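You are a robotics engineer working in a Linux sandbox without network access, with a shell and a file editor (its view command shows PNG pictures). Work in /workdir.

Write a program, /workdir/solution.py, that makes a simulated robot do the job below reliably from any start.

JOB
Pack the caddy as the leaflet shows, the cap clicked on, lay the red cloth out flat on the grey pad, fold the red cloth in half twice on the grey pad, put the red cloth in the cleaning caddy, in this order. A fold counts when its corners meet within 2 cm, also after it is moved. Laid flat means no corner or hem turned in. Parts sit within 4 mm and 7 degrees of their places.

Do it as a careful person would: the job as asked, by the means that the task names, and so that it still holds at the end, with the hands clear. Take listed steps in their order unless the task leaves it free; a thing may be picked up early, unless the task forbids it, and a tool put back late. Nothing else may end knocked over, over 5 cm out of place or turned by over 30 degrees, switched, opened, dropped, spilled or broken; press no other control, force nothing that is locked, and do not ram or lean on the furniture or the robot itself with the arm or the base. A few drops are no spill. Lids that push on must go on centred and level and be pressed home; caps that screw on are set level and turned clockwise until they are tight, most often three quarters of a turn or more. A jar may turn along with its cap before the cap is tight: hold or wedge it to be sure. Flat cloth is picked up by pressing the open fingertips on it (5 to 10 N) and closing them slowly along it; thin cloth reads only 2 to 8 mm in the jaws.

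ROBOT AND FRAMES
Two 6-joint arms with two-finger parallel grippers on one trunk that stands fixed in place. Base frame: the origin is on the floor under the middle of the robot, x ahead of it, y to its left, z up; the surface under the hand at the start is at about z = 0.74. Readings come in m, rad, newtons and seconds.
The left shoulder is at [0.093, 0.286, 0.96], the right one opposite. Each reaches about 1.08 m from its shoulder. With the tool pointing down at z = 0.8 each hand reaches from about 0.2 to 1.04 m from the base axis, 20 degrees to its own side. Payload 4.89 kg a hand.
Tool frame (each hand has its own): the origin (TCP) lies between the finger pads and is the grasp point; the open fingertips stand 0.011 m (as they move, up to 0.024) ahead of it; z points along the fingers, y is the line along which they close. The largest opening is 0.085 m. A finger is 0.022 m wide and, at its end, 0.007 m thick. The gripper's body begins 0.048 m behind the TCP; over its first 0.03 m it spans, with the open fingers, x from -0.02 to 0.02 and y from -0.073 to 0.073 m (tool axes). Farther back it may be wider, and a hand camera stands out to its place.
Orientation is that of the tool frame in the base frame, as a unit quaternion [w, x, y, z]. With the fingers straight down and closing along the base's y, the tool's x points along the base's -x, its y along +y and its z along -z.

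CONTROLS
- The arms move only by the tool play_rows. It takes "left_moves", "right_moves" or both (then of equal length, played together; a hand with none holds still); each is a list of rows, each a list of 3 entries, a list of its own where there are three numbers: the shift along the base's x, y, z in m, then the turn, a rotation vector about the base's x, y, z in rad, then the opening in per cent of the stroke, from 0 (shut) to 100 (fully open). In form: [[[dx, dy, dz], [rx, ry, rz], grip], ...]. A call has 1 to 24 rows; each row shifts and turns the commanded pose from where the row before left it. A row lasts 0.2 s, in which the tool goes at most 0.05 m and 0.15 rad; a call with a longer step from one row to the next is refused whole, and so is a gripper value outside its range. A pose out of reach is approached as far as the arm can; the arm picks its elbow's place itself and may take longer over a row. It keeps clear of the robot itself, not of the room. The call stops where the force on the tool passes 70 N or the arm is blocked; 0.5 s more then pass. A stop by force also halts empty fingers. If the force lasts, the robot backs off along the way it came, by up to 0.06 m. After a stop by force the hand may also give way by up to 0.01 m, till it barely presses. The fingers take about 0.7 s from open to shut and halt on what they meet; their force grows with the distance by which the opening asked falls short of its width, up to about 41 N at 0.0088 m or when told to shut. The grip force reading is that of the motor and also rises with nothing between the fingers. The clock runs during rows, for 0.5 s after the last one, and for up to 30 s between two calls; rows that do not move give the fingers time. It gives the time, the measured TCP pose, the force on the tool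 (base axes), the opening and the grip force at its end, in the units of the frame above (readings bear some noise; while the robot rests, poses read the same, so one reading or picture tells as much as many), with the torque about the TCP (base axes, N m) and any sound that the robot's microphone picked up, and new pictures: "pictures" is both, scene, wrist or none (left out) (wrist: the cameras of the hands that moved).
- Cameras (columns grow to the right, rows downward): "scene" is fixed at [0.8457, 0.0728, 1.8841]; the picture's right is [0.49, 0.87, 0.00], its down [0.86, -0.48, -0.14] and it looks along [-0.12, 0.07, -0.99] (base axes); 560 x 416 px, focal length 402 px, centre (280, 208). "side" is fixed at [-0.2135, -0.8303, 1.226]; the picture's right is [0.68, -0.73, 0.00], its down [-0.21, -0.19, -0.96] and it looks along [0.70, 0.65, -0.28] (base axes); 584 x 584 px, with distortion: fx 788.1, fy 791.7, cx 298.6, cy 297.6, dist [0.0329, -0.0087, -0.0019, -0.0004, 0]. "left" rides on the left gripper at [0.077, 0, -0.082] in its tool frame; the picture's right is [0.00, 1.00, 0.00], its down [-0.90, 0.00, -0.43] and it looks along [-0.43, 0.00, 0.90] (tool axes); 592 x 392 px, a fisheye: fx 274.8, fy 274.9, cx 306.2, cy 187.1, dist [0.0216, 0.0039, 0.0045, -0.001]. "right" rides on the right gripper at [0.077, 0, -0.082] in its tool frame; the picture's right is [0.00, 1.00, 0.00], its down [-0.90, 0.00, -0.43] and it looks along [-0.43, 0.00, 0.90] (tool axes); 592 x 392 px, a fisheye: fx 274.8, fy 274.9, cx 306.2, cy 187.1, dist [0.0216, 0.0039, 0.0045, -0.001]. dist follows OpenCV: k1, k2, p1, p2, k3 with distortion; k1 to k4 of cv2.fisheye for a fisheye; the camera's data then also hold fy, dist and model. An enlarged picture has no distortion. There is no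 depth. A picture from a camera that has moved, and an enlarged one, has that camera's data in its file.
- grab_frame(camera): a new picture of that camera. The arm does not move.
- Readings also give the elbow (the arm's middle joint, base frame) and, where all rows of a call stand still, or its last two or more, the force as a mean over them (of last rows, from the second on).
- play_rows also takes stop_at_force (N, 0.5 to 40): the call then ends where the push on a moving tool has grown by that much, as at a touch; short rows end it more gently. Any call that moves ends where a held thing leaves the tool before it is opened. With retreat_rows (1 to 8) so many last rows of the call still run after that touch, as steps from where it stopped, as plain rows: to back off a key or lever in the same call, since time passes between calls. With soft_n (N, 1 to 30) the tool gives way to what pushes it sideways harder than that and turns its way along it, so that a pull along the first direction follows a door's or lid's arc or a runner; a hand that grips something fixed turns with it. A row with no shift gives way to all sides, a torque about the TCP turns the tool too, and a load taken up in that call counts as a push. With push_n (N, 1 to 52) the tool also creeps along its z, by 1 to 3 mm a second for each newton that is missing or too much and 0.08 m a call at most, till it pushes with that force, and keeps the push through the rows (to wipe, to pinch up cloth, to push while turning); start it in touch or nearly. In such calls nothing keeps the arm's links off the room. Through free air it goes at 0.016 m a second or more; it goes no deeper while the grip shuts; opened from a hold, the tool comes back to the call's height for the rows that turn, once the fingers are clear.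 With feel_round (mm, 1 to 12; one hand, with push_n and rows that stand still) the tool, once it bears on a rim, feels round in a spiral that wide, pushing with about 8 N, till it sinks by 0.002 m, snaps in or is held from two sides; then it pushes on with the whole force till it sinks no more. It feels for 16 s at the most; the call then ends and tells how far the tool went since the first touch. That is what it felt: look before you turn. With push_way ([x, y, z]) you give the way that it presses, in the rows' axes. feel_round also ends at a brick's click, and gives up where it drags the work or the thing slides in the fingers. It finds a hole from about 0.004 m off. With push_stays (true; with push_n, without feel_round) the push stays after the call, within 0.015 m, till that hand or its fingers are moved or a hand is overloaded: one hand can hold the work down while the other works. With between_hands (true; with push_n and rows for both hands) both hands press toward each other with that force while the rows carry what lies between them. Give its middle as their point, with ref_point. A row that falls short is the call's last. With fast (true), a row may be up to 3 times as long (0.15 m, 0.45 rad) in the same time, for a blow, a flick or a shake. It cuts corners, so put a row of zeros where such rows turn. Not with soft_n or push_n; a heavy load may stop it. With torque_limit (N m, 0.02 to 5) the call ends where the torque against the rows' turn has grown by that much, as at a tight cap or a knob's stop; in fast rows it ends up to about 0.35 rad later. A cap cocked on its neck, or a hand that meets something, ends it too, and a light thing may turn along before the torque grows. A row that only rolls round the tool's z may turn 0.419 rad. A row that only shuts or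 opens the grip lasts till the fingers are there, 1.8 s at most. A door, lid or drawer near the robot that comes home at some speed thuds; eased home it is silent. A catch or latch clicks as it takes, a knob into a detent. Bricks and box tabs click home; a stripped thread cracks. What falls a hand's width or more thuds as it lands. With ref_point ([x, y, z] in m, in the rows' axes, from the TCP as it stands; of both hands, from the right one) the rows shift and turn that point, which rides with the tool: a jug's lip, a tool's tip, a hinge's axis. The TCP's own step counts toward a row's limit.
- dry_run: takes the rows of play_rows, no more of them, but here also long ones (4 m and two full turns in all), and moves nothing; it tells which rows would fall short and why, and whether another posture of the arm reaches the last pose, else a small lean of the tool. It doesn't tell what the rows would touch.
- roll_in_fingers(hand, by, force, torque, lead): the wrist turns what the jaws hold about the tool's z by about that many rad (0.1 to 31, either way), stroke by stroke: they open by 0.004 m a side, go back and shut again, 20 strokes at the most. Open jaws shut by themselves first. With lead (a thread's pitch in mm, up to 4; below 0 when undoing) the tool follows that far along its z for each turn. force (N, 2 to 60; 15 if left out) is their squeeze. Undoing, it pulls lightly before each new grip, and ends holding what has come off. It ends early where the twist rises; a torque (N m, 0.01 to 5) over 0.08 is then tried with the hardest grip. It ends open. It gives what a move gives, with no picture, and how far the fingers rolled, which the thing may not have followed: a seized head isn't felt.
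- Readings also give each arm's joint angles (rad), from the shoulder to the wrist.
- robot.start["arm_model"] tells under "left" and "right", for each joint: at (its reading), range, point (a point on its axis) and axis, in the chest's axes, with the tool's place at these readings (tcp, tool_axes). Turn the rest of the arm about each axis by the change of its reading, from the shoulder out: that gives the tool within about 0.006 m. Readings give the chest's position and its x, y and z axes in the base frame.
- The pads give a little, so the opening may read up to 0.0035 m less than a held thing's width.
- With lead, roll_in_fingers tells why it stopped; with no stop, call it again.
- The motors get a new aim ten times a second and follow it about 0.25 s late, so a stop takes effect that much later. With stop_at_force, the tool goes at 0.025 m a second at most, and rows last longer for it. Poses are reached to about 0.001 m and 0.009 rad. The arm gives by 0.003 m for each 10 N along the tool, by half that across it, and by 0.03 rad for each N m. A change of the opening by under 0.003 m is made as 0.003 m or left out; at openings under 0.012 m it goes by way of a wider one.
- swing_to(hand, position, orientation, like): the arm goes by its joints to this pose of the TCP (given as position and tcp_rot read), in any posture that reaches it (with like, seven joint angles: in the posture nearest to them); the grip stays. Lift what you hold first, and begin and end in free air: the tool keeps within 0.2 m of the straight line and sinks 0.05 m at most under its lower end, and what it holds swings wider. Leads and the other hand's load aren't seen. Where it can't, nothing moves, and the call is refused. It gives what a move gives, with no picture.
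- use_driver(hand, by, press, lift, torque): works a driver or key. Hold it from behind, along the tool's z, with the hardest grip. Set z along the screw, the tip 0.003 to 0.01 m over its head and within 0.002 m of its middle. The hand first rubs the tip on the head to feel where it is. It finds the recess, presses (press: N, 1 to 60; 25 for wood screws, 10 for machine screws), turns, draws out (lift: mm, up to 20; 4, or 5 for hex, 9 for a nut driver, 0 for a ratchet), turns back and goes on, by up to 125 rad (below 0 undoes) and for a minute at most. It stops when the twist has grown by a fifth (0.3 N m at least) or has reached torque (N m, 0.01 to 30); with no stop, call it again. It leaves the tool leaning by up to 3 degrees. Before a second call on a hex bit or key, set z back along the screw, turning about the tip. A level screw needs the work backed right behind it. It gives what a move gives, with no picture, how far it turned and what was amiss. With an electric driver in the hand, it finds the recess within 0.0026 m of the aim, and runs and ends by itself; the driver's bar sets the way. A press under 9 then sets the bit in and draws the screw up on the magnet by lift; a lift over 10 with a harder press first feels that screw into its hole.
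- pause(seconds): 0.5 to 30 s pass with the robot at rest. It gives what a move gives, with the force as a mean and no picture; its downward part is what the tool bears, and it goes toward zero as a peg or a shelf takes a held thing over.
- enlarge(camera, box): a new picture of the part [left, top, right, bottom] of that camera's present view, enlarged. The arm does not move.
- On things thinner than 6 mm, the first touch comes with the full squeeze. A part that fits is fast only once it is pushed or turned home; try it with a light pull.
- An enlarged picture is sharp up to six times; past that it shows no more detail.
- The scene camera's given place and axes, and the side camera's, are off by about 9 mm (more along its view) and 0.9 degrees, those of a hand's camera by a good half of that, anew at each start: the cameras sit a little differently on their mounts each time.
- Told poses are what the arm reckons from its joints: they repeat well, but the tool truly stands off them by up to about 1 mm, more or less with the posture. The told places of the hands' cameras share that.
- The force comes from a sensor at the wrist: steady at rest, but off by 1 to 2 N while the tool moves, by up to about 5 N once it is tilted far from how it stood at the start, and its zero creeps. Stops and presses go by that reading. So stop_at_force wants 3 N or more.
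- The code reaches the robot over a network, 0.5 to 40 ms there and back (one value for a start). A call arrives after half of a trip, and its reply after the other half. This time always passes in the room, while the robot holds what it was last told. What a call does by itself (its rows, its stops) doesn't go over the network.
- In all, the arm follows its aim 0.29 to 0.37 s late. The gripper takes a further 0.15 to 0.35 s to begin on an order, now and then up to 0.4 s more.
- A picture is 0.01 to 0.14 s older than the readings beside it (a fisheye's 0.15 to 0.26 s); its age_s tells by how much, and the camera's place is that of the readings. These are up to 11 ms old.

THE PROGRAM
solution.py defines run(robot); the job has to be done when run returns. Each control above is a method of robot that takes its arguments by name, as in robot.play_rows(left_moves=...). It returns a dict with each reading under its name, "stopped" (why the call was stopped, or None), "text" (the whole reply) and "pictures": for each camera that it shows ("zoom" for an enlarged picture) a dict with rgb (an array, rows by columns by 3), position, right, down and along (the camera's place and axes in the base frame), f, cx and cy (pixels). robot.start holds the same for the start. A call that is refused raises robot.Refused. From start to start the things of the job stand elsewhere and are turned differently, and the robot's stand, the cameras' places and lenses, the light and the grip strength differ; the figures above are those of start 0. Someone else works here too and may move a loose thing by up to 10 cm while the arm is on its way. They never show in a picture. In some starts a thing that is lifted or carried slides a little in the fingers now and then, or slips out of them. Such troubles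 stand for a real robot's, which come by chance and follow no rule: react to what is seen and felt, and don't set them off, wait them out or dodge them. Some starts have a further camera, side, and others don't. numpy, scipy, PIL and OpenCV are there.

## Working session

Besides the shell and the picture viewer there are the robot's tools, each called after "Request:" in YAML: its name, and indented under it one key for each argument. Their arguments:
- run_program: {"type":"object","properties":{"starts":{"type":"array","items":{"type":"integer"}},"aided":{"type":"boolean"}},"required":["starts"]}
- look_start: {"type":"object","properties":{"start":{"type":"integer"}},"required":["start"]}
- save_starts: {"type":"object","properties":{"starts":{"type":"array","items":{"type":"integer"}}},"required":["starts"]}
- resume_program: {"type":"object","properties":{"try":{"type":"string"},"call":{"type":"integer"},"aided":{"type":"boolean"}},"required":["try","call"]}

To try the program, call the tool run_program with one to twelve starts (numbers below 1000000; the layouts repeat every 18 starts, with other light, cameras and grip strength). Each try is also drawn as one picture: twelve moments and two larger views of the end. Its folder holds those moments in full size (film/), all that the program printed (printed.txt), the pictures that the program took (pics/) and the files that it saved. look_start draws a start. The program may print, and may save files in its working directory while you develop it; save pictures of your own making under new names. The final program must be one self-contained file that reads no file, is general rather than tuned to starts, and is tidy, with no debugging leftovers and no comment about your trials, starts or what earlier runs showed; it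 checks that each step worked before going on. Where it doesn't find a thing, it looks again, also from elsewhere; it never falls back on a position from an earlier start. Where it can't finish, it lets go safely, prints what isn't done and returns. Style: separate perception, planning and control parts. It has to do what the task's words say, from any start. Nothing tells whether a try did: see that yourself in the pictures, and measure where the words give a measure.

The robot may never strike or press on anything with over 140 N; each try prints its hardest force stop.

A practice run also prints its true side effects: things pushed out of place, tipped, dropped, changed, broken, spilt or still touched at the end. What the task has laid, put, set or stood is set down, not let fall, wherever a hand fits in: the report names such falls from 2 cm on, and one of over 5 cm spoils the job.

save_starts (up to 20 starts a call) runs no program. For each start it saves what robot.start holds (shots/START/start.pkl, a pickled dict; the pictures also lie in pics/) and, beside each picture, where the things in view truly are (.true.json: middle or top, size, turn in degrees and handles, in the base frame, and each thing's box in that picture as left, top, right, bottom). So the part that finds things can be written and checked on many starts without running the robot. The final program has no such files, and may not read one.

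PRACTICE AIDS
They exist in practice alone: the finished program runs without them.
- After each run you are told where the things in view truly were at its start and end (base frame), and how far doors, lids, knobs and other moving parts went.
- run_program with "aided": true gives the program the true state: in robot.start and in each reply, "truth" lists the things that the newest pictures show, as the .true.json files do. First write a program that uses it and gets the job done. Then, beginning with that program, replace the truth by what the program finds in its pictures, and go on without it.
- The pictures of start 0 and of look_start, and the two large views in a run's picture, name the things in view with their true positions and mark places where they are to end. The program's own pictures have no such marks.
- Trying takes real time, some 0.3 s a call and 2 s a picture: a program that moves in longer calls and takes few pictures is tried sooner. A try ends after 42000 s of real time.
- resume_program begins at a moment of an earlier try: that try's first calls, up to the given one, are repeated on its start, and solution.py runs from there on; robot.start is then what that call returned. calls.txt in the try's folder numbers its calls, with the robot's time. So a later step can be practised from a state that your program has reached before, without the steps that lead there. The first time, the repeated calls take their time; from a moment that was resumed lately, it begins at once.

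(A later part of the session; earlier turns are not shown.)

Request:
run_program:
  starts: [144,145,146,147,148,149,150,151,152,153,154,155]

```text
start 144: the program ran to its end; ended at 720 s after 378 calls; force stops 0; side effects: none; picture: runs/067_start144/film.png
truly, at the start (base frame, m): mister bottle middle [0.941, 0.324, 0.803], turned 94.0 degrees; felt eraser middle [1.09, 0.382, 0.782], turned -89.0 degrees; dusting brush middle [0.65, 0.346, 0.748], turned 19.0 degrees; mister cap middle [0.953, 0.391, 0.756], turned -151.0 degrees; red cloth middle [0.791, 0.266, 0.763], its own corners [[0.757, 0.362, 0.745], [0.829, 0.303, 0.746], [0.745, 0.141, 0.745], [0.738, 0.3, 0.745]], 21% lying open; grey pad top [0.78, 0.015, 0.744], turned -90.0 degrees; cleaning caddy top [0.739, -0.295, 0.746], turned -90.0 degrees; cleaning caddy middle [0.77, -0.295, 0.761], turned -90.0 degrees
truly, at the end (base frame, m): mister bottle middle [0.875, -0.228, 0.811], turned 121.0 degrees; felt eraser middle [0.875, -0.3, 0.79], turned 90.0 degrees; dusting brush middle [0.875, -0.369, 0.816], turned 90.0 degrees; mister cap middle [0.875, -0.228, 0.864], turned -132.0 degrees; red cloth middle [0.74, -0.303, 0.75], its own corners [[0.802, -0.376, 0.762], [0.804, -0.376, 0.747], [0.806, -0.378, 0.749], [0.804, -0.377, 0.753]], 26% lying open; grey pad top [0.78, 0.015, 0.744], turned -90.0 degrees; cleaning caddy top [0.739, -0.297, 0.746], turned -90.0 degrees
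The job is done.

start 145: the program ran to its end; ended at 659 s after 376 calls; force stops 0; side effects: none; picture: runs/067_start145/film.png
truly, at the start (base frame, m): mister bottle middle [0.873, 0.126, 0.803], turned -28.0 degrees; felt eraser middle [0.895, 0.226, 0.782], turned 117.0 degrees; dusting brush middle [0.643, 0.143, 0.748], turned -9.0 degrees; mister cap middle [1.01, 0.216, 0.756], turned -95.0 degrees; red cloth middle [0.766, 0.156, 0.76], its own corners [[0.742, 0.245, 0.741], [0.815, 0.197, 0.743], [0.712, 0.036, 0.746], [0.723, 0.21, 0.745]], 25% lying open; grey pad top [0.78, -0.135, 0.744], turned -90.0 degrees; cleaning caddy top [0.739, -0.445, 0.746], turned -90.0 degrees
truly, at the end (base frame, m): mister bottle middle [0.874, -0.376, 0.811], turned 11.0 degrees; felt eraser middle [0.875, -0.449, 0.79], turned -90.0 degrees; dusting brush middle [0.875, -0.517, 0.816], turned 90.0 degrees; mister cap middle [0.874, -0.376, 0.864], turned 138.0 degrees; red cloth middle [0.743, -0.445, 0.751], its own corners [[0.676, -0.519, 0.747], [0.679, -0.519, 0.751], [0.674, -0.517, 0.753], [0.688, -0.52, 0.747]], 26% lying open; grey pad top [0.78, -0.135, 0.744], turned -90.0 degrees; cleaning caddy top [0.739, -0.445, 0.746], turned -90.0 degrees
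The job is done.

start 146: the program ran to its end; ended at 685 s after 360 calls; force stops 0; side effects: none; picture: runs/067_start146/film.png
truly, at the start (base frame, m): mister bottle middle [0.909, 0.217, 0.803], turned 104.0 degrees; felt eraser middle [0.918, 0.321, 0.782], turned 35.0 degrees; dusting brush middle [0.65, 0.216, 0.748], turned 7.0 degrees; mister cap middle [0.862, 0.388, 0.756], turned -33.0 degrees; red cloth middle [0.778, 0.311, 0.758], its own corners [[0.756, 0.39, 0.741], [0.832, 0.36, 0.742], [0.735, 0.175, 0.741], [0.736, 0.346, 0.753]], 23% lying open; grey pad top [0.78, -0.035, 0.744], turned -90.0 degrees; cleaning caddy top [0.739, -0.345, 0.746], turned -90.0 degrees; cleaning caddy middle [0.77, -0.345, 0.761], turned -90.0 degrees; caddy leaflet middle [1.07, -0.105, 0.873], turned -86.0 degrees
truly, at the end (base frame, m): mister bottle middle [0.875, -0.277, 0.811], turned 156.0 degrees; felt eraser middle [0.875, -0.347, 0.79], turned -90.0 degrees; dusting brush middle [0.875, -0.417, 0.816], turned 89.0 degrees; mister cap middle [0.875, -0.277, 0.864], turned 4.0 degrees; red cloth middle [0.739, -0.347, 0.75], its own corners [[0.669, -0.42, 0.747], [0.679, -0.42, 0.749], [0.673, -0.418, 0.752], [0.677, -0.421, 0.752]], 27% lying open; grey pad top [0.78, -0.035, 0.744], turned -90.0 degrees; cleaning caddy top [0.738, -0.345, 0.746], turned -90.0 degrees
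The job is done.

start 147: the program ran to its end; ended at 969 s after 486 calls; force stops 0; side effects: none; picture: runs/067_start147/film.png
truly, at the start (base frame, m): mister bottle middle [0.936, 0.342, 0.803], turned -80.0 degrees; felt eraser middle [0.865, 0.233, 0.782], turned -20.0 degrees; dusting brush middle [0.635, 0.234, 0.748], turned 0.0 degrees; mister cap middle [0.938, 0.273, 0.756], turned 91.0 degrees; red cloth middle [0.752, 0.245, 0.761], its own corners [[0.73, 0.343, 0.741], [0.803, 0.286, 0.745], [0.703, 0.123, 0.745], [0.709, 0.281, 0.741]], 24% lying open; grey pad top [0.78, -0.035, 0.744], turned -90.0 degrees; cleaning caddy top [0.739, -0.345, 0.746], turned -90.0 degrees; cleaning caddy middle [0.77, -0.345, 0.761], turned -90.0 degrees
truly, at the end (base frame, m): mister bottle middle [0.876, -0.276, 0.811], turned -166.0 degrees; felt eraser middle [0.876, -0.347, 0.79], turned -90.0 degrees; dusting brush middle [0.875, -0.416, 0.816], turned 90.0 degrees; mister cap middle [0.876, -0.276, 0.864], turned 113.0 degrees; red cloth middle [0.739, -0.349, 0.75], its own corners [[0.67, -0.42, 0.753], [0.678, -0.422, 0.749], [0.669, -0.42, 0.756], [0.674, -0.419, 0.754]], 27% lying open; grey pad top [0.78, -0.035, 0.744], turned -90.0 degrees; cleaning caddy top [0.739, -0.345, 0.746], turned -90.0 degrees
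Starting afresh with the cloth, as the fold is not neat: its sides measure [294, 148, 309, 149] mm.
The job is done.

start 148: the program ran to its end; ended at 1065 s after 560 calls; force stops 0; side effects: cd cloth on the floor; picture: runs/067_start148/film.png
truly, at the start (base frame, m): mister bottle middle [0.999, 0.258, 0.803], turned 115.0 degrees; felt eraser middle [0.88, 0.371, 0.782], turned 124.0 degrees; dusting brush middle [0.647, 0.316, 0.748], turned 2.0 degrees; mister cap middle [0.874, 0.462, 0.756], turned 97.0 degrees; red cloth middle [0.792, 0.27, 0.763], its own corners [[0.771, 0.365, 0.745], [0.838, 0.308, 0.743], [0.728, 0.152, 0.745], [0.765, 0.315, 0.785]], 16% lying open; grey pad top [0.78, 0.015, 0.744], turned -90.0 degrees; cleaning caddy top [0.739, -0.295, 0.746], turned -90.0 degrees; cleaning caddy middle [0.77, -0.295, 0.761], turned -90.0 degrees
truly, at the end (base frame, m): mister bottle middle [0.875, -0.226, 0.811], turned 117.0 degrees; felt eraser middle [0.876, -0.298, 0.79], turned -90.0 degrees; dusting brush middle [0.875, -0.367, 0.816], turned 90.0 degrees; mister cap middle [0.875, -0.226, 0.864], turned 122.0 degrees; red cloth middle [0.547, -0.143, 0.012], its own corners [[0.478, -0.03, 0.008], [0.573, -0.128, 0.001], [0.523, -0.297, 0.011], [0.432, -0.238, 0.003]], 40% lying open; grey pad top [0.78, 0.015, 0.744], turned -90.0 degrees; cleaning caddy top [0.739, -0.295, 0.746], turned -90.0 degrees
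Starting afresh with the cloth, as the cloth has come out of its folds.
Giving up, as the cloth is not to be seen.
Not done: lay the cloth flat, fold it once, fold it again, put it in the caddy.

start 149: the program ran to its end; ended at 745 s after 392 calls; force stops 0; side effects: none; picture: runs/067_start149/film.png
truly, at the start (base frame, m): mister bottle middle [0.967, 0.272, 0.803], turned -65.0 degrees; felt eraser middle [0.939, 0.184, 0.782], turned 85.0 degrees; dusting brush middle [0.707, 0.253, 0.748], turned -3.0 degrees; mister cap middle [0.895, 0.136, 0.756], turned 79.0 degrees; red cloth middle [0.798, 0.196, 0.758], its own corners [[0.782, 0.296, 0.741], [0.85, 0.235, 0.748], [0.751, 0.074, 0.745], [0.76, 0.241, 0.743]], 24% lying open; grey pad top [0.83, -0.085, 0.744], turned -90.0 degrees; cleaning caddy top [0.789, -0.395, 0.746], turned -90.0 degrees
truly, at the end (base frame, m): mister bottle middle [0.926, -0.324, 0.811], turned -171.0 degrees; felt eraser middle [0.926, -0.395, 0.79], turned -90.0 degrees; dusting brush middle [0.927, -0.464, 0.816], turned 90.0 degrees; mister cap middle [0.926, -0.324, 0.864], turned 120.0 degrees; red cloth middle [0.79, -0.395, 0.753], its own corners [[0.729, -0.471, 0.754], [0.729, -0.469, 0.749], [0.727, -0.468, 0.747], [0.731, -0.467, 0.759]], 24% lying open; grey pad top [0.83, -0.085, 0.744], turned -90.0 degrees; cleaning caddy top [0.79, -0.393, 0.746], turned -90.0 degrees
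The job is done.

start 150: the program ran to its end; ended at 689 s after 378 calls; force stops 0; side effects: none; picture: runs/067_start150/film.png
truly, at the start (base frame, m): mister bottle middle [0.945, 0.193, 0.803], turned -67.0 degrees; felt eraser middle [0.959, 0.279, 0.782], turned -77.0 degrees; dusting brush middle [0.708, 0.223, 0.748], turned 1.0 degrees; mister cap middle [0.919, 0.388, 0.756], turned 164.0 degrees; red cloth middle [0.85, 0.258, 0.76], its own corners [[0.792, 0.339, 0.741], [0.877, 0.307, 0.749], [0.859, 0.12, 0.741], [0.786, 0.29, 0.745]], 26% lying open; grey pad top [0.83, -0.085, 0.744], turned -90.0 degrees; cleaning caddy top [0.789, -0.395, 0.746], turned -90.0 degrees; cleaning caddy middle [0.82, -0.395, 0.761], turned -90.0 degrees
truly, at the end (base frame, m): mister bottle middle [0.926, -0.326, 0.811], turned 65.0 degrees; felt eraser middle [0.926, -0.397, 0.79], turned 90.0 degrees; dusting brush middle [0.925, -0.467, 0.816], turned 90.0 degrees; mister cap middle [0.926, -0.326, 0.864], turned 130.0 degrees; red cloth middle [0.787, -0.398, 0.751], its own corners [[0.716, -0.467, 0.75], [0.727, -0.469, 0.747], [0.718, -0.468, 0.757], [0.722, -0.47, 0.75]], 25% lying open; grey pad top [0.83, -0.085, 0.744], turned -90.0 degrees; cleaning caddy top [0.788, -0.395, 0.746], turned -90.0 degrees
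The job is done.

start 151: the program ran to its end; ended at 631 s after 350 calls; force stops 0; side effects: none; picture: runs/067_start151/film.png
truly, at the start (base frame, m): mister bottle middle [0.86, 0.266, 0.803], turned 30.0 degrees; felt eraser middle [0.989, 0.389, 0.782], turned -93.0 degrees; dusting brush middle [0.661, 0.312, 0.748], turned 9.0 degrees; mister cap middle [0.877, 0.404, 0.756], turned 154.0 degrees; red cloth middle [0.764, 0.298, 0.761], its own corners [[0.737, 0.383, 0.741], [0.808, 0.341, 0.748], [0.71, 0.19, 0.746], [0.729, 0.348, 0.743]], 23% lying open; grey pad top [0.78, 0.015, 0.744], turned -90.0 degrees; cleaning caddy top [0.739, -0.295, 0.746], turned -90.0 degrees; cleaning caddy middle [0.77, -0.295, 0.761], turned -90.0 degrees
truly, at the end (base frame, m): mister bottle middle [0.875, -0.226, 0.811], turned 70.0 degrees; felt eraser middle [0.875, -0.297, 0.79], turned 90.0 degrees; dusting brush middle [0.874, -0.367, 0.816], turned 90.0 degrees; mister cap middle [0.875, -0.226, 0.864], turned -172.0 degrees; red cloth middle [0.742, -0.298, 0.754], its own corners [[0.804, -0.371, 0.752], [0.798, -0.368, 0.759], [0.811, -0.368, 0.748], [0.808, -0.368, 0.751]], 22% lying open; grey pad top [0.78, 0.015, 0.744], turned -90.0 degrees; cleaning caddy top [0.739, -0.295, 0.746], turned -90.0 degrees
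The job is done.

start 152: the program ran to its end; ended at 794 s after 414 calls; force stops 0; side effects: none; picture: runs/067_start152/film.png
truly, at the start (base frame, m): mister bottle middle [0.982, 0.238, 0.803], turned -127.0 degrees; felt eraser middle [0.891, 0.192, 0.782], turned -32.0 degrees; dusting brush middle [0.643, 0.287, 0.748], turned 11.0 degrees; mister cap middle [0.912, 0.309, 0.756], turned -84.0 degrees; red cloth middle [0.76, 0.238, 0.76], its own corners [[0.737, 0.321, 0.741], [0.808, 0.281, 0.748], [0.702, 0.123, 0.745], [0.725, 0.29, 0.743]], 25% lying open; grey pad top [0.78, -0.035, 0.744], turned -90.0 degrees; cleaning caddy top [0.739, -0.345, 0.746], turned -90.0 degrees; cleaning caddy middle [0.77, -0.345, 0.761], turned -90.0 degrees
truly, at the end (base frame, m): mister bottle middle [0.875, -0.279, 0.811], turned 119.0 degrees; felt eraser middle [0.874, -0.351, 0.79], turned 90.0 degrees; dusting brush middle [0.872, -0.419, 0.816], turned 89.0 degrees; mister cap middle [0.875, -0.279, 0.864], turned 56.0 degrees; red cloth middle [0.74, -0.35, 0.751], its own corners [[0.678, -0.425, 0.749], [0.676, -0.421, 0.749], [0.673, -0.423, 0.747], [0.673, -0.421, 0.753]], 26% lying open; grey pad top [0.78, -0.035, 0.744], turned -90.0 degrees; cleaning caddy top [0.737, -0.346, 0.746], turned -91.0 degrees
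Trying again, as stopped in row 4 (left hand): the held thing left the tool; the commanded pose is now the measured one.
The job is done.

start 153: the program ran to its end; ended at 637 s after 352 calls; force stops 0; side effects: none; picture: runs/067_start153/film.png
truly, at the start (base frame, m): mister bottle middle [0.864, 0.343, 0.803], turned -60.0 degrees; felt eraser middle [0.842, 0.197, 0.782], turned 113.0 degrees; dusting brush middle [0.662, 0.276, 0.748], turned -7.0 degrees; mister cap middle [1.002, 0.327, 0.756], turned -127.0 degrees; red cloth middle [0.768, 0.305, 0.764], its own corners [[0.742, 0.409, 0.749], [0.796, 0.337, 0.746], [0.712, 0.2, 0.741], [0.725, 0.36, 0.756]], 24% lying open; grey pad top [0.78, -0.035, 0.744], turned -90.0 degrees; cleaning caddy top [0.739, -0.345, 0.746], turned -90.0 degrees; cleaning caddy middle [0.77, -0.345, 0.761], turned -90.0 degrees
truly, at the end (base frame, m): mister bottle middle [0.874, -0.278, 0.811], turned -128.0 degrees; felt eraser middle [0.874, -0.348, 0.79], turned 90.0 degrees; dusting brush middle [0.875, -0.418, 0.816], turned 90.0 degrees; mister cap middle [0.874, -0.278, 0.864], turned -129.0 degrees; red cloth middle [0.736, -0.348, 0.75], its own corners [[0.669, -0.422, 0.747], [0.674, -0.422, 0.754], [0.672, -0.422, 0.749], [0.67, -0.421, 0.749]], 26% lying open; grey pad top [0.78, -0.035, 0.744], turned -90.0 degrees; cleaning caddy top [0.738, -0.345, 0.746], turned -90.0 degrees
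The job is done.

start 154: the program ran to its end; ended at 677 s after 375 calls; force stops 0; side effects: none; picture: runs/067_start154/film.png
truly, at the start (base frame, m): mister bottle middle [0.904, 0.381, 0.803], turned -39.0 degrees; felt eraser middle [1.005, 0.337, 0.782], turned 83.0 degrees; dusting brush middle [0.634, 0.266, 0.748], turned 2.0 degrees; mister cap middle [0.741, 0.447, 0.756], turned -2.0 degrees; red cloth middle [0.806, 0.258, 0.763], its own corners [[0.811, 0.343, 0.742], [0.863, 0.288, 0.743], [0.719, 0.168, 0.745], [0.787, 0.323, 0.743]], 24% lying open; grey pad top [0.78, 0.015, 0.744], turned -90.0 degrees; cleaning caddy top [0.739, -0.295, 0.746], turned -90.0 degrees; cleaning caddy middle [0.77, -0.295, 0.761], turned -90.0 degrees
truly, at the end (base frame, m): mister bottle middle [0.874, -0.227, 0.811], turned 0.0 degrees; felt eraser middle [0.876, -0.299, 0.79], turned -90.0 degrees; dusting brush middle [0.875, -0.368, 0.816], turned 90.0 degrees; mister cap middle [0.874, -0.227, 0.864], turned -49.0 degrees; red cloth middle [0.74, -0.294, 0.75], its own corners [[0.807, -0.367, 0.752], [0.806, -0.367, 0.747], [0.808, -0.366, 0.748], [0.805, -0.367, 0.75]], 26% lying open; grey pad top [0.78, 0.015, 0.744], turned -90.0 degrees; cleaning caddy top [0.739, -0.295, 0.746], turned -90.0 degrees
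Trying again, as stopped in row 4 (left hand): the held thing left the tool; the commanded pose is now the measured one.
The job is done.

start 155: the program ran to its end; ended at 635 s after 348 calls; force stops 0; side effects: none; picture: runs/067_start155/film.png
truly, at the start (base frame, m): mister bottle middle [0.923, 0.381, 0.803], turned -102.0 degrees; felt eraser middle [0.848, 0.353, 0.782], turned -20.0 degrees; dusting brush middle [0.648, 0.343, 0.748], turned 10.0 degrees; mister cap middle [0.951, 0.454, 0.756], turned 2.0 degrees; red cloth middle [0.761, 0.42, 0.761], its own corners [[0.736, 0.497, 0.741], [0.81, 0.466, 0.748], [0.704, 0.312, 0.741], [0.726, 0.472, 0.756]], 24% lying open; grey pad top [0.78, 0.065, 0.744], turned -90.0 degrees; cleaning caddy top [0.739, -0.245, 0.746], turned -90.0 degrees; cleaning caddy middle [0.77, -0.245, 0.761], turned -90.0 degrees
truly, at the end (base frame, m): mister bottle middle [0.876, -0.178, 0.811], turned -70.0 degrees; felt eraser middle [0.876, -0.248, 0.79], turned -90.0 degrees; dusting brush middle [0.875, -0.318, 0.816], turned 90.0 degrees; mister cap middle [0.876, -0.178, 0.864], turned 7.0 degrees; red cloth middle [0.744, -0.254, 0.752], its own corners [[0.807, -0.323, 0.749], [0.802, -0.323, 0.761], [0.814, -0.323, 0.747], [0.811, -0.32, 0.749]], 24% lying open; grey pad top [0.78, 0.065, 0.744], turned -90.0 degrees; cleaning caddy top [0.739, -0.245, 0.746], turned -90.0 degrees
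Trying again, as stopped in row 11 (left hand): the held thing left the tool; the commanded pose is now the measured one.
The job is done.
```

```bash
cd /workdir/dev; cat > t26.py <<'E'
import numpy as np
from scipy.spatial.distance import pdist
C={144:[[0.802, -0.376, 0.762], [0.804, -0.376, 0.747], [0.806, -0.378, 0.749], [0.804, -0.377, 0.753]],
145:[[0.676, -0.519, 0.747], [0.679, -0.519, 0.751], [0.674, -0.517, 0.753], [0.688, -0.52, 0.747]],
146:[[0.669, -0.42, 0.747], [0.679, -0.42, 0.749], [0.673, -0.418, 0.752], [0.677, -0.421, 0.752]],
147:[[0.67, -0.42, 0.753], [0.678, -0.422, 0.749], [0.669, -0.42, 0.756], [0.674, -0.419, 0.754]],
149:[[0.729, -0.471, 0.754], [0.729, -0.469, 0.749], [0.727, -0.468, 0.747], [0.731, -0.467, 0.759]],
150:[[0.716, -0.467, 0.75], [0.727, -0.469, 0.747], [0.718, -0.468, 0.757], [0.722, -0.47, 0.75]],
151:[[0.804, -0.371, 0.752], [0.798, -0.368, 0.759], [0.811, -0.368, 0.748], [0.808, -0.368, 0.751]],
152:[[0.678, -0.425, 0.749], [0.676, -0.421, 0.749], [0.673, -0.423, 0.747], [0.673, -0.421, 0.753]],
153:[[0.669, -0.422, 0.747], [0.674, -0.422, 0.754], [0.672, -0.422, 0.749], [0.67, -0.421, 0.749]],
154:[[0.807, -0.367, 0.752], [0.806, -0.367, 0.747], [0.808, -0.366, 0.748], [0.805, -0.367, 0.75]],
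155:[[0.807, -0.323, 0.749], [0.802, -0.323, 0.761], [0.814, -0.323, 0.747], [0.811, -0.32, 0.749]]}
for k,c in C.items():
    c=np.array(c)*1000; print(k,'widest pair: in space %.1f, from above %.1f mm'%(pdist(c).max(),pdist(c[:,:2]).max()))
E
python3 t26.py; ls ../runs/067_start148 ../runs/067_start148/film; ls ../runs/067_start148/pics | wc -l; cat ../runs/067_start148/printed.txt; sed -n 290,560p ../runs/067_start148/calls.txt | cut -c1-150
```

```text
144 widest pair: in space 15.1, from above 4.5 mm
145 widest pair: in space 15.5, from above 14.3 mm
146 widest pair: in space 10.2, from above 10.0 mm
147 widest pair: in space 11.6, from above 9.2 mm
149 widest pair: in space 12.7, from above 4.5 mm
150 widest pair: in space 13.5, from above 11.2 mm
151 widest pair: in space 17.0, from above 13.0 mm
152 widest pair: in space 7.5, from above 6.4 mm
153 widest pair: in space 8.6, from above 5.0 mm
154 widest pair: in space 5.1, from above 3.2 mm
155 widest pair: in space 18.4, from above 12.0 mm
../runs/067_start148:
calls.txt
film
film.png
pics
printed.txt
solution.py

../runs/067_start148/film:
00_0s.png
01_51s.png
02_102s.png
03_150s.png
04_235s.png
05_355s.png
06_516s.png
07_628s.png
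08_743s.png
09_813s.png
10_920s.png
11_1065s.png
272
Starting afresh with the cloth, as the cloth has come out of its folds.
Giving up, as the cloth is not to be seen.
Not done: lay the cloth flat, fold it once, fold it again, put it in the caddy.
290 505.4 s play_rows
291 507.1 s play_rows
292 515.7 s play_rows
293 517.1 s play_rows
294 522.0 s play_rows
295 527.4 s play_rows
296 528.5 s pause
297 528.5 s enlarge
298 530.6 s play_rows
299 533.0 s play_rows
300 533.8 s play_rows
301 537.0 s play_rows
302 540.6 s play_rows
303 541.7 s pause
304 541.7 s grab_frame
305 542.0 s enlarge
306 542.1 s enlarge
307 546.0 s play_rows
308 550.6 s play_rows
309 552.9 s play_rows
310 554.7 s play_rows
311 556.5 s play_rows
312 560.3 s play_rows
313 561.5 s play_rows
314 565.9 s play_rows
315 569.9 s play_rows
316 570.9 s pause
317 570.9 s grab_frame
318 571.3 s enlarge
319 571.4 s enlarge
320 576.5 s play_rows
321 580.7 s play_rows
322 582.7 s play_rows
323 584.5 s play_rows
324 586.5 s play_rows
325 588.3 s play_rows
326 598.4 s play_rows
327 599.8 s play_rows
328 604.6 s play_rows
329 605.6 s pause
330 607.4 s play_rows
331 612.8 s play_rows
332 613.8 s pause
333 613.8 s enlarge
334 615.9 s play_rows
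335 618.7 s play_rows
336 619.5 s play_rows
337 623.3 s play_rows
338 626.7 s play_rows
339 627.7 s pause
340 627.7 s grab_frame
341 628.1 s enlarge
342 628.2 s enlarge
343 633.0 s play_rows
344 637.4 s play_rows
345 639.7 s play_rows
346 641.5 s play_rows
347 643.3 s play_rows
348 647.1 s play_rows
349 648.0 s play_rows
350 652.5 s play_rows
351 656.5 s play_rows
352 657.5 s pause
353 657.5 s grab_frame
354 657.9 s enlarge
355 658.0 s enlarge
356 662.3 s play_rows
357 666.6 s play_rows
358 668.5 s play_rows
359 670.4 s play_rows
360 672.3 s play_rows
361 674.1 s play_rows
362 683.9 s play_rows
363 685.3 s play_rows
364 690.8 s play_rows
365 696.0 s play_rows
366 697.8 s play_rows
367 699.6 s play_rows
368 700.5 s play_rows
369 705.0 s play_rows
370 706.0 s pause
371 706.0 s enlarge
372 707.3 s play_rows
373 709.9 s play_rows
374 715.1 s play_rows
375 716.5 s play_rows
376 717.3 s play_rows
377 720.7 s play_rows
378 721.8 s pause
379 721.8 s enlarge
380 725.2 s play_rows
381 726.8 s play_rows
382 728.8 s play_rows
383 729.6 s play_rows
384 731.2 s play_rows
385 733.0 s play_rows
386 733.9 s play_rows
387 737.3 s play_rows
388 742.1 s play_rows
389 743.1 s pause
390 743.1 s grab_frame
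391 743.5 s enlarge
392 743.6 s enlarge
393 748.1 s play_rows
394 749.9 s play_rows
395 751.7 s play_rows
396 752.6 s play_rows
397 757.1 s play_rows
398 758.1 s pause
399 758.1 s grab_frame
400 758.5 s enlarge
401 758.5 s enlarge
402 763.0 s play_rows
403 765.1 s play_rows
404 766.9 s play_rows
405 770.7 s play_rows
406 771.5 s play_rows
407 772.3 s play_rows
408 776.5 s play_rows
409 777.6 s pause
410 777.6 s grab_frame
411 777.9 s enlarge
412 778.0 s enlarge
413 783.5 s play_rows
414 786.1 s play_rows
415 789.5 s play_rows
416 790.9 s play_rows
417 791.7 s play_rows
418 797.1 s play_rows
419 798.5 s play_rows
420 799.5 s pause
421 799.5 s enlarge
422 804.0 s play_rows
423 805.6 s play_rows
424 807.4 s play_rows
425 808.2 s play_rows
426 811.9 s play_rows
427 812.9 s pause
428 812.9 s grab_frame
429 813.2 s enlarge
430 813.3 s enlarge
431 813.4 s grab_frame
432 813.8 s enlarge
433 813.8 s enlarge
434 819.3 s play_rows
435 824.5 s play_rows
436 826.7 s play_rows
437 828.5 s play_rows
438 830.4 s play_rows
439 832.2 s play_rows
440 842.0 s play_rows
441 843.5 s play_rows
442 848.3 s play_rows
443 849.4 s pause
444 852.2 s play_rows
445 857.7 s play_rows
446 858.7 s pause
447 858.7 s enlarge
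448 860.0 s play_rows
449 863.3 s play_rows
450 864.2 s play_rows
451 868.4 s play_rows
452 872.3 s play_rows
453 873.4 s pause
454 873.4 s grab_frame
455 873.7 s enlarge
456 873.8 s enlarge
457 878.0 s play_rows
458 882.4 s play_rows
459 884.4 s play_rows
460 886.2 s play_rows
461 888.2 s play_rows
462 890.0 s play_rows
463 893.2 s play_rows
464 894.6 s play_rows
465 899.5 s play_rows
466 900.6 s pause
467 905.0 s play_rows
468 910.5 s play_rows
469 911.5 s pause
470 911.5 s enlarge
471 912.8 s play_rows
472 915.8 s play_rows
473 916.6 s play_rows
474 919.9 s play_rows
475 923.1 s play_rows
476 924.1 s pause
477 924.1 s grab_frame
478 924.5 s enlarge
479 927.9 s play_rows
480 928.9 s pause
481 929.0 s enlarge
482 930.2 s play_rows
483 931.2 s pause
484 931.2 s enlarge
485 934.3 s play_rows
486 938.3 s play_rows
487 939.3 s pause
488 939.3 s enlarge
489 942.0 s play_rows
490 943.0 s pause
491 943.0 s enlarge
492 945.2 s play_rows
493 947.0 s play_rows
494 948.1 s pause
495 948.1 s enlarge
496 949.9 s play_rows
497 953.6 s play_rows
498 954.6 s pause
499 954.6 s enlarge
500 958.3 s play_rows
501 962.0 s play_rows
502 963.0 s pause
503 963.0 s enlarge
504 966.7 s play_rows
505 968.2 s play_rows
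506 969.2 s pause
507 969.2 s enlarge
508 970.6 s play_rows
509 972.2 s play_rows
510 973.2 s pause
511 973.2 s enlarge
512 974.7 s play_rows
513 977.9 s play_rows
514 979.0 s pause
515 979.0 s enlarge
516 982.3 s play_rows
517 984.9 s play_rows
518 985.9 s pause
519 985.9 s enlarge
520 990.0 s play_rows
521 991.0 s pause
522 991.0 s enlarge
523 992.3 s play_rows
524 993.3 s pause
525 993.3 s enlarge
526 997.4 s play_rows
527 1000.6 s play_rows
528 1001.6 s pause
529 1001.7 s enlarge
530 1004.9 s play_rows
531 1008.2 s play_rows
532 1009.2 s pause
533 1009.2 s enlarge
534 1012.5 s play_rows
535 1016.7 s play_rows
536 1017.8 s pause
537 1017.8 s enlarge
538 1022.1 s play_rows
539 1025.9 s play_rows
540 1026.9 s pause
541 1026.9 s enlarge
542 1030.6 s play_rows
543 1033.3 s play_rows
544 1034.3 s pause
545 1034.4 s enlarge
546 1036.8 s play_rows
547 1041.3 s play_rows
548 1042.3 s pause
549 1042.3 s enlarge
550 1046.2 s play_rows
551 1049.2 s play_rows
552 1050.2 s pause
553 1050.2 s enlarge
554 1053.3 s play_rows
555 1057.1 s play_rows
556 1058.1 s pause
557 1058.1 s enlarge
558 1059.0 s play_rows
559 1060.6 s play_rows
560 1065.0 s play_rows
```

View /workdir/runs/067_start148/film.png

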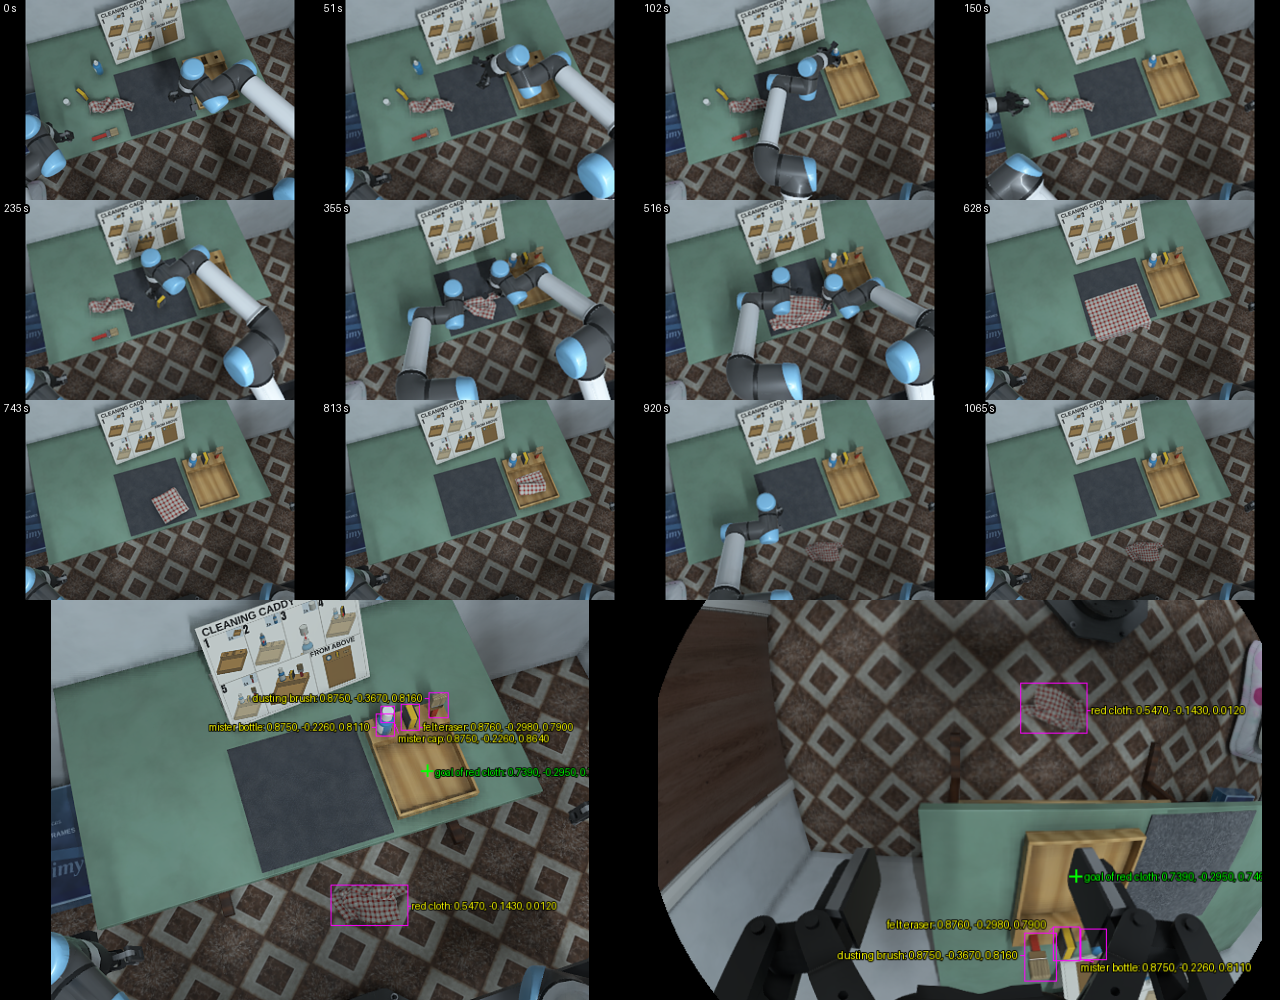

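```bash
cd /workdir/dev; cat src/80_fold.py
```

```text
# ======================================================================================
# Control: spreading, folding and stowing the cloth
# ======================================================================================

PINCH_FORCE = 7.0
# Least openings of the shut jaws with two plies of cloth between them, as in a pinch, and with four.
TWO_PLIES, FOUR_PLIES = 0.0017, 0.0034


class Pincher:
    """Takes hold of cloth, carries it and lets it go."""

    def __init__(self, rig, room, survey):
        self.rig, self.room, self.survey = rig, room, survey
        self.planner = self.sheet = None

    def inspect(self):
        """Looks at the cloth and at what stands round it, with the hands out of the way."""
        self.sheet = self.survey.cloth()
        self.planner = ClothPlanner(self.rig.arms, self.room)
        inspected(self, self.sheet)  #D
        return self.sheet

    def holding(self, hand):
        return self.rig.asked[hand] == 0.0 and 0.0012 < self.rig.gap(hand) < 0.03

    def follow(self, steps, gaps=None, **options):
        """Takes the hands through a list of holds; returns the last."""
        path = self.planner.path(steps, 0.0 if gaps is None else gaps)
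        self.rig.move(path, None if gaps is None else dict.fromkeys(path, gaps), **options)
        return steps[-1]

    def carry(self, steps, **options):
        """The same with the cloth in the fingers."""
        holds = self.follow(steps, **options)
        if not all(map(self.holding, holds)):
            raise Trouble("the cloth has slipped from the fingers")
        return holds

    def press(self, hand, force):
        """Lowers the hand from just over the cloth till it pushes on it."""
        rig = self.rig
        idle = rig.force(hand)[2]
        for _ in range(3):
            rig.grip({hand: rig.asked[hand]}, rows=6, push_n=force, push_way=[0, 0, -1])
            if rig.force(hand)[2] - idle > 0.65 * force:
                break
        log("  press", hand, balance(rig, hand))  #D

    def pinch(self, holds):
        """Presses the open fingertips on the cloth, shuts them along it and lifts it a little."""
        rig, empty, lifted = self.rig, list(holds), {}
        for hand in sorted(holds, key=lambda h: -holds[h].p[0]):
            rig.travel(hand, holds[hand].opened().pose(PINCH_GAP).raised(PINCH_HOVER), PINCH_GAP)
        for gap in PINCH_GAP + np.array([0.0, 0.006, 0.012]):
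            for hand in empty:
                pose = holds[hand].opened().pose(gap)
                if gap > PINCH_GAP:
                    rig.move({hand: pose.raised(PINCH_HOVER)}, {hand: gap}, step=0.01)
                rig.move({hand: pose.raised(0.006)}, step=0.01, stop_at_force=5.0)
                self.press(hand, PINCH_FORCE)
            self.gather({hand: holds[hand] for hand in empty}, gap)
            lifted.update({h: holds[h].at(Hold.of(rig.pose(h)).p + 0.018 * UP) for h in empty})
            try:
                rig.move({h: lifted[h].pose() for h in empty}, step=0.005)
            except Stopped:
                rig.rest()
            pinched(rig, holds)  #D
            empty = [hand for hand in holds if rig.gap(hand) < TWO_PLIES]
            if not empty:
                return lifted
        raise Trouble("the fingers did not catch the cloth")

    def gather(self, holds, gap):
        """Shuts the pressed fingers slowly, rubbing a little; they rise as they grow longer."""
        rig, parts = self.rig, np.minimum(np.arange(1, 14) / 10, 1.0)
        gaps = np.where(gap * (1 - parts) > 0.012, gap * (1 - parts), 0.0)
        rise = finger_reach(0.0) - finger_reach(gap) - 0.0008
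        rig.play({h: [rig.pose(h).shifted(t * (hold.draw * hold.line + rise * UP)
                                          + 0.0006 * (i % 2) * heading(hold.yaw)) for i, t in enumerate(parts)]
                  for h, hold in holds.items()}, dict.fromkeys(holds, gaps))

    def lay_down(self, holds, end):
        """Lowers the pinched cloth to the end holds, or till a hand bears on it, and lets it go."""
        self.carry(course(holds, end, 3), stop_at_force=8.0)
        self.unpinch({h: hold.shifted(max(Hold.of(self.rig.pose(h)).p[2] - hold.p[2], 0.0) * UP)
                      for h, hold in end.items()})

    def unpinch(self, holds):
        """Opens the fingers on the cloth as they were shut, which smooths the pinch out, and lifts them."""
        for gap in np.arange(PINCH_GAP, 0.013, -0.008):
            opened = {h: hold.toward(hold.opened(), gap / PINCH_GAP) for h, hold in holds.items()}
            if self.planner.allows(opened, gap):
                break
        gaps = np.maximum(gap * np.minimum(np.arange(2, 10) / 7, 1.0), 0.012)
        self.follow([holds] + course(holds, opened, 7), gaps)
        self.withdraw(opened)

    def withdraw(self, holds):
        """Lifts the empty hands; the robot may take the end of their push for a loss, and stop."""
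        gap = max(self.rig.asked[hand] for hand in holds)
        try:
            self.follow([shifted(holds, PINCH_HOVER * UP)], [gap])
        except Stopped:
            self.follow([shifted(holds, PINCH_HOVER * UP)], [gap])

    def free_hands(self):
        """Frees the hands after trouble; cloth that hangs from one of them is laid on the pad."""
        rig, pad = self.rig, self.room.pad
        holder = next((hand for hand in HANDS if self.holding(hand)
                       and rig.pose(hand).p[2] > pad.p[2] + 0.07), None)
        for hand in HANDS:
            if hand != holder and not rig.parked(hand):
                rig.grip({hand: max(rig.gap(hand), 0.03)})
                clear = rig.arms[hand].drawn_in(backed_off(rig.pose(hand), 0.04))
                rig.move({hand: [clear, rig.arms[hand].drawn_in(clear.raised(0.03))]}, step=0.015)
                rig.park(hand)
        if holder:
            try:
                self.follow(self.planner.trailing({holder: Hold.of(rig.pose(holder))}))
            finally:
                self.unpinch({holder: Hold.of(rig.pose(holder))})


class Spreader(Pincher):
    """Lays the cloth flat on the pad."""

    def __init__(self, rig, room, survey):
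        super().__init__(rig, room, survey)
        self.opener, self.smoothed, self.near_misses = Opener(), False, 0

    def lay_flat(self):
        """Works on the cloth till it lies flat on the pad; returns its Quad."""
        self.near_misses = 0
        for _ in self.rig.attempts(60):
            sheet = self.inspect()
            try:
                quad = Quad(sheet) if sheet.share > 0.9 else None
                if not self.improve(sheet, quad):
                    return quad
            except Trouble as trouble:
                log("TROUBLE", trouble)  #D
                print("Trying again, as %s." % trouble)
                self.free_hands()
        raise Hopeless("the cloth does not lie flat")

    def improve(self, sheet, quad):
        """Does what the cloth needs next; tells whether it needed anything.

        Cloth that keeps measuring all but flat is given a little leeway, as the camera may be to blame.
        """
        pad, leeway = self.room.pad, 0.001 * min(self.near_misses // 3, 3)
        if sheet.share > 0.96 and not self.smoothed and not quad.flaw(0, 0.012) and quad.tucked.max() > 0.01:
            self.smoothed = True
            self.smooth(quad, int(np.argmax(quad.tucked)))
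        elif quad and not quad.flaw(0, leeway):
            if np.abs(pad.inverse().apply(quad.corners)[:, :2]).max() < Pad.SIDE / 2 - 0.002:
                return False
            self.slide(quad, int(np.argmax(quad.outs @ (pad.p - quad.middle))))
        elif any(map(self.open_out, self.opener.grabs(sheet, quad))):
            self.near_misses += sheet.share > 0.96
        else:
            raise Trouble("the hands cannot reach the cloth")
        return True

    def smooth(self, quad, corner):
        """Unrolls a corner that is turned in, and presses it down."""
        (ironing, drawing), steps = self.planner.wringing(quad, corner)
        log("  SMOOTH", ironing, quad.corners[corner], quad.tucked)  #D
        holds = self.drag(steps, [drawing])
        shot(self.rig, "wrung", holds[ironing].p, 0.15)  #D
        self.press(ironing, PINCH_FORCE)
        self.withdraw(holds)

    def open_out(self, grab):
        """Lifts the cloth by a grab and lays it down again; tells whether the hands could reach it."""
        alone = len(grab.places) == 1
        carry = self.planner.hauling(grab) if alone else self.planner.spreading(grab)
        if carry is None:
            return False
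        planned(self, carry)  #D
        holds, self.smoothed = self.pinch(carry.start), False
        if alone:
            *steps, end = self.planner.trailing(holds)
            self.opener.note(grab, end, [])
            self.lay_down(self.carry(steps), end)
        else:
            span = self.stretch(carry, holds)
            doubled = [hand for hand in HANDS if self.rig.gap(hand) > FOUR_PLIES]
            self.opener.note(grab, spanned(carry.end, span), doubled)
            self.lay_out(grab, carry, span)
        return True

    def stretch(self, carry, holds):
        """Takes the pinched cloth aloft and draws it taut; returns how far apart the hands then are."""
        rig = self.rig
        span = min(np.linalg.norm(holds["left"].p - holds["right"].p) - 0.002, 0.26)
        holds = self.carry(course(holds, carry.aloft(spanned(carry.end, span)), 20, 0.5))
        if not 0.22 < span < 0.25:
            rig.rest()
            apart = course(holds, spanned(holds, 0.42), int((0.42 - span) / 0.005))
            self.carry([holds] + list(itertools.takewhile(self.planner.allows, apart)), stop_at_force=3.0)
            span = np.linalg.norm(Hold.of(rig.pose("left")).p - Hold.of(rig.pose("right")).p) - 0.003
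        hung(rig, span)  #D
        return span

    def lay_out(self, grab, carry, span):
        """Trails the hanging cloth over the pad and lets it go: a bundle well inside, a sheet past the edge."""
        end = shifted(spanned(carry.end, span), max(span / 2 - 0.15, 0.0) * self.room.pad.R[:, 1])
        hang = 0.252 + min(grab.unseen / 3, 0.06)
        high, touching, trailing = carry.aloft(end), carry.aloft(end, hang), carry.hanging(end, 0.2, hang - 0.035)
        low = self.carry(course(high, touching, 4) + course(touching, trailing, 7)
                         + course(trailing, shifted(end, 0.012 * UP), 13))
        hem = at_height(middle_of(low), middle_of(end)[2])
        sheet = self.survey.cloth_round(hem - 0.14 * carry.way, 0.4)
        log("  extent", [round(sheet.breadth(hem, -carry.way, d), 3) for d in (0.1, 0.2, 0.22)], grab.drape); sheet.share and inspected(self, sheet)  #D
        if grab.drape and sheet.breadth(hem, -carry.way, 0.205) > 0.24:
            self.unpinch(self.carry(course(low, self.planner.beyond_brink(end, 0.035), 7)))
            self.slide(Quad(self.inspect()), 0)
        elif not sheet.breadth(hem, -carry.way, 0.12):
            back = shifted(end, -0.08 * carry.way)
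            self.lay_down(self.carry(course(low, shifted(back, 0.03 * UP), 6)), back)
        else:
            self.lay_down(low, end)

    def slide(self, quad, edge):
        """Draws the cloth by this edge to the pad's middle."""
        self.withdraw(self.drag(self.planner.sliding(quad, edge), HANDS))

    def drag(self, steps, pressing):
        """Takes the shut fingertips through the holds, with these hands pressed on the cloth."""
        rig, above = self.rig, shifted(steps[0], PINCH_HOVER * UP)
        for hand, pose in sorted(self.planner.poses(above).items(), key=lambda item: -item[1].p[0]):
            rig.travel(hand, pose, 0.0)
        self.follow(course(above, {h: hold.shifted(0.005 * (h in pressing) * UP) for h, hold in steps[0].items()}, 4))
        for hand in pressing:
            self.press(hand, 4.0)
        depth = {h: (Hold.of(rig.pose(h)).p[2] - steps[0][h].p[2]) * UP for h in HANDS}
        return self.follow([{h: hold.shifted(depth[h]) for h, hold in holds.items()} for holds in steps + steps[-1:]])


class Folder(Spreader):
    """Folds the flat cloth and stows it, and looks at it after each step."""

    def fold_once(self, quad):
        """Folds the flat cloth in half; returns its Quad, and the hand and hold that keep an end of its spine."""
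        keeper = HANDS[int(self.room.pad.p[1] < -0.02)]
        carry, free = self.planner.folding(quad, keeper), other_hand(keeper)
        if carry is None:
            raise Trouble("the hands cannot reach the cloth's middle line")
        planned(self, carry)  #D
        self.opener = Opener(favoured=-carry.way)
        carry.end = self.carry(self.planner.doubling(carry, self.pinch(carry.start)))
        shot(self.rig, "down", middle_of(carry.end) - 0.05 * carry.way)  #D
        self.slip_off(free, carry.end[free], 0.045 * carry.way - 0.003 * UP, 0.045)
        waiting = self.planner.clamping(free, carry.end[keeper].p, carry.way, SIDES[keeper])
        self.rig.travel(free, waiting.shifted(-CLAMP_RUN * carry.way).pose(), CLAMP_GAP)
        middle = at_height(middle_of(carry.end) - 0.06 * carry.way, self.room.pad.p[2] + 0.002)
        return self.checked(self.survey.cloth_round(middle, 0.4), 1), keeper, carry.end[keeper]

    def checked(self, sheet, folds):
        """The Quad of a sheet that should be neatly folded so many times."""
        sheet.share and inspected(self, sheet); log("FOLD", folds, corner_spread(self.rig)); checkpoint(self.rig, "fold%d" % folds)  #D
        if abs(sheet.share * 2 ** folds - 1) > 0.25:
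            raise Trouble("the cloth is not folded in half")
        quad = Quad(sheet)
        if quad.flaw(folds):
            raise Trouble("the fold is not neat: " + quad.flaw(folds))
        return quad

    def slip_off(self, hand, hold, run, gap=0.022):
        """Opens the fingers a little and draws them off the cloth's edge."""
        self.follow([{hand: hold}] * 5, np.minimum(gap, [0.022, 0.022, 0.03, 0.038, 0.046]))
        self.withdraw(self.follow(course({hand: hold}, {hand: hold.shifted(run)}, 6), [gap] * 6))

    def clamp(self, hand, stages, least):
        """Shuts the level fingers on all plies of a hem that juts out over the table's edge; returns the hold.

        The fingers come in at the first stage and go through the others; each is (rows, hold, opening).
        """
        rig, hold = self.rig, stages[-1][1]
        poses, gaps = self.planner.staged(stages)
        back = -CLAMP_RUN * unit(at_height(poses[0].R[:, 2], 0.0))
        for _ in range(2):
            rig.travel(hand, poses[0].shifted(back), gaps[0])
            rig.move({hand: poses[0]}, step=0.012, stop_at_force=6.0)
            tipshot(rig, [hand], "open", 0.0, 0.12)  #D
            rig.play({hand: poses[1:-1]}, {hand: gaps[1:-1]})
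            tipshot(rig, [hand], "combed", 0.0, 0.12)  #D
            rig.move({hand: poses[-1]}, {hand: gaps[-1]})
            rig.grip({hand: 0.0})
            pinched(rig, [hand]); shot(rig, "clamp", hold.p, 0.2)  #D
            if rig.gap(hand) > least:
                return hold
            rig.grip({hand: gaps[0]})
            rig.move({hand: poses[-1].shifted(back)}, step=0.012)
        raise Trouble("the fingers did not catch all plies")

    def fold_again(self, quad, keeper, spine):
        """Takes the jutting corners, and turns that end of the doubled cloth over onto the other."""
        planner, free, side = self.planner, other_hand(keeper), SIDES[keeper]
        near, far = quad.corners[[2, 3][::int(side)]]
        outward = unit(near - far)
        way = side * np.cross(outward, UP)
        corners = self.clamp(free, planner.combing(free, near - 0.012 * outward, way, side), TWO_PLIES)
        holds = {keeper: spine, free: corners}
        steps, lay = planner.turning_over(holds, keeper, (near + far) / 2, way), quad.sheet.end(far, -outward, way)
        self.carry(steps[:14])
        shot(self.rig, "mid", quad.middle + 0.05 * UP, 0.35)  #D
        sheet = self.survey.cloth_round(far + 0.07 * (way + outward), 0.26)
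        sheet.share and inspected(self, sheet)  #D
        lies = sheet.end(far, -outward, way)
        log("  crept", lay.p, lies.p, np.degrees(bearing((lies @ lay.inverse()).R[:, 0])))  #D
        holds = self.carry(planner.steered(steps[14:], lies.shifted(LEAD @ [-way, outward]) @ lay.inverse()))
        shot(self.rig, "over", middle_of(holds), 0.25)  #D
        self.opener = Opener(corner=lies.p)
        self.slip_off(keeper, holds[keeper], 0.03 * way + 0.012 * UP)
        self.slip_off(free, holds[free], -0.028 * way + 0.012 * UP)
        quad = self.checked(self.inspect(), 2)
        rucked = quad.lengths[[0, 2]].min() < CLOTH_SIDE / 2 - 0.006
        self.pat(keeper, quad, -way, -side, RUCK_PATS if rucked else CORNER_PAT)
        quad = self.checked(self.inspect(), 2)
        log("  corners off", np.linalg.norm((quad.corners - lies.p)[:, :2], axis=1).min())  #D
        if np.linalg.norm((quad.corners - lies.p)[:, :2], axis=1).min() > 0.017:
            raise Trouble("the upper corners lie past the lower ones")
        return quad

    def pat(self, hand, quad, hems, open_side, pats):
        """Presses the folded cloth flat here and there, as rucks and corners that curl up keep its corners apart."""
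        for i, steps in enumerate(self.planner.patting(hand, quad, hems, open_side, pats)):
            if not i:
                self.rig.travel(hand, self.planner.poses(shifted(steps[0], 0.02 * UP), STROKE)[hand], STROKE)
            holds = self.follow(steps, STROKE, step=0.008)
            self.press(hand, 5.0)
            shot(self.rig, "pat", quad.middle, 0.22)  #D
            self.withdraw(holds)

    def shove(self, hand, steps):
        """Sets the open fingers on the pad behind the folded cloth, and takes them through the holds."""
        rig, pose = self.rig, steps[0][hand].pose(SHOVE_GAP)
        rig.travel(hand, pose.raised(PINCH_HOVER), SHOVE_GAP)
        rig.move({hand: pose.raised(0.004)}, step=0.012, stop_at_force=5.0)
        self.press(hand, 3.0)
        sunk = (rig.pose(hand).p[2] - pose.p[2] + 0.0005) * UP
        steps = [shifted(holds, sunk) for holds in steps]
        self.follow(steps + steps[-1:], [SHOVE_GAP] * (len(steps) + 1))
        shot(rig, "shoved", middle_of(steps[-1]) - 0.06 * self.room.pad.R[:, 0], 0.25)  #D
        self.withdraw(self.follow([shifted(steps[-1], 0.008 * self.room.pad.R[:, 0] + 0.002 * UP)], [SHOVE_GAP]))

    def take_folded(self, quad, aside):
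        """Brings the folded cloth's hems over the table's edge and clamps them, this far left of their middle."""
        depth = (quad.midpoint(0) - quad.midpoint(2)) @ quad.outs[0]

        def grip():
            return quad.midpoint(0) + aside * np.cross(UP, quad.outs[0]) - depth * quad.outs[0]

        way, dent = self.room.pad.R[:, 0], 0.004
        for _ in range(4):
            self.shove(*self.planner.shoving(quad, grip(), way, JUT + dent))
            quad = Quad(self.inspect())
            way, short = quad.outs[0], self.planner.inside(grip()) + JUT
            log("  jut", JUT - short, "skew", math.degrees(bearing(way)))  #D
            if short < 0.009:
                return self.clamp("right", self.planner.scooping("right", grip(), way, -1), FOUR_PLIES)
            dent = min(dent + short / 3, 0.01)
        raise Trouble("the folded cloth does not come to the table's edge")

    def stow(self, quad, open_side):
        """Lays the folded cloth in the caddy's tray; its corners lie to the left (1) or right (-1)."""
        room, aside = self.room, open_side * OFF_MIDDLE
        hold = self.take_folded(quad, aside)
        self.opener = Opener()
        holds = self.carry(self.planner.ferrying(self.planner.stowing(hold, aside)))
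        shot(self.rig, "ferry", self.rig.pose("right").p - 0.08 * UP)  #D
        self.survey.track_caddy(Box(Pose(holds["right"].p - 0.08 * UP), (0.2, 0.2, 0.18), is_round=True))
        self.planner = ClothPlanner(self.rig.arms, room)
        carry = self.planner.stowing(hold, aside)
        holds = self.carry(self.planner.bedding(carry, holds))
        shot(self.rig, "down", room.caddy.apply(Caddy.TRAY_MIDDLE))  #D
        self.slip_off("right", holds["right"], 0.018 * carry.way + 0.02 * UP)
        self.pat("right", self.in_tray(), carry.way, open_side, CORNER_PAT)
        self.in_tray()

    def in_tray(self):
        """The Quad of the cloth, which should lie folded in the tray."""
        sheet = self.inspect()
        shot(self.rig, "stowed", self.room.caddy.apply(Caddy.TRAY_MIDDLE))  #D
        log("STOWED", corner_spread(self.rig)); checkpoint(self.rig, "stowed")  #D
        if np.abs(self.room.caddy.inverse().apply(sheet.outline) - Caddy.TRAY_MIDDLE)[:, :2].max() > 0.118:
            raise Trouble("the cloth does not lie inside the tray")
        if not 0.2 < sheet.share < 0.3 or Quad(sheet).blunt.max() > 0.04:
            raise Trouble("the cloth has come out of its folds")
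        return Quad(sheet)
```

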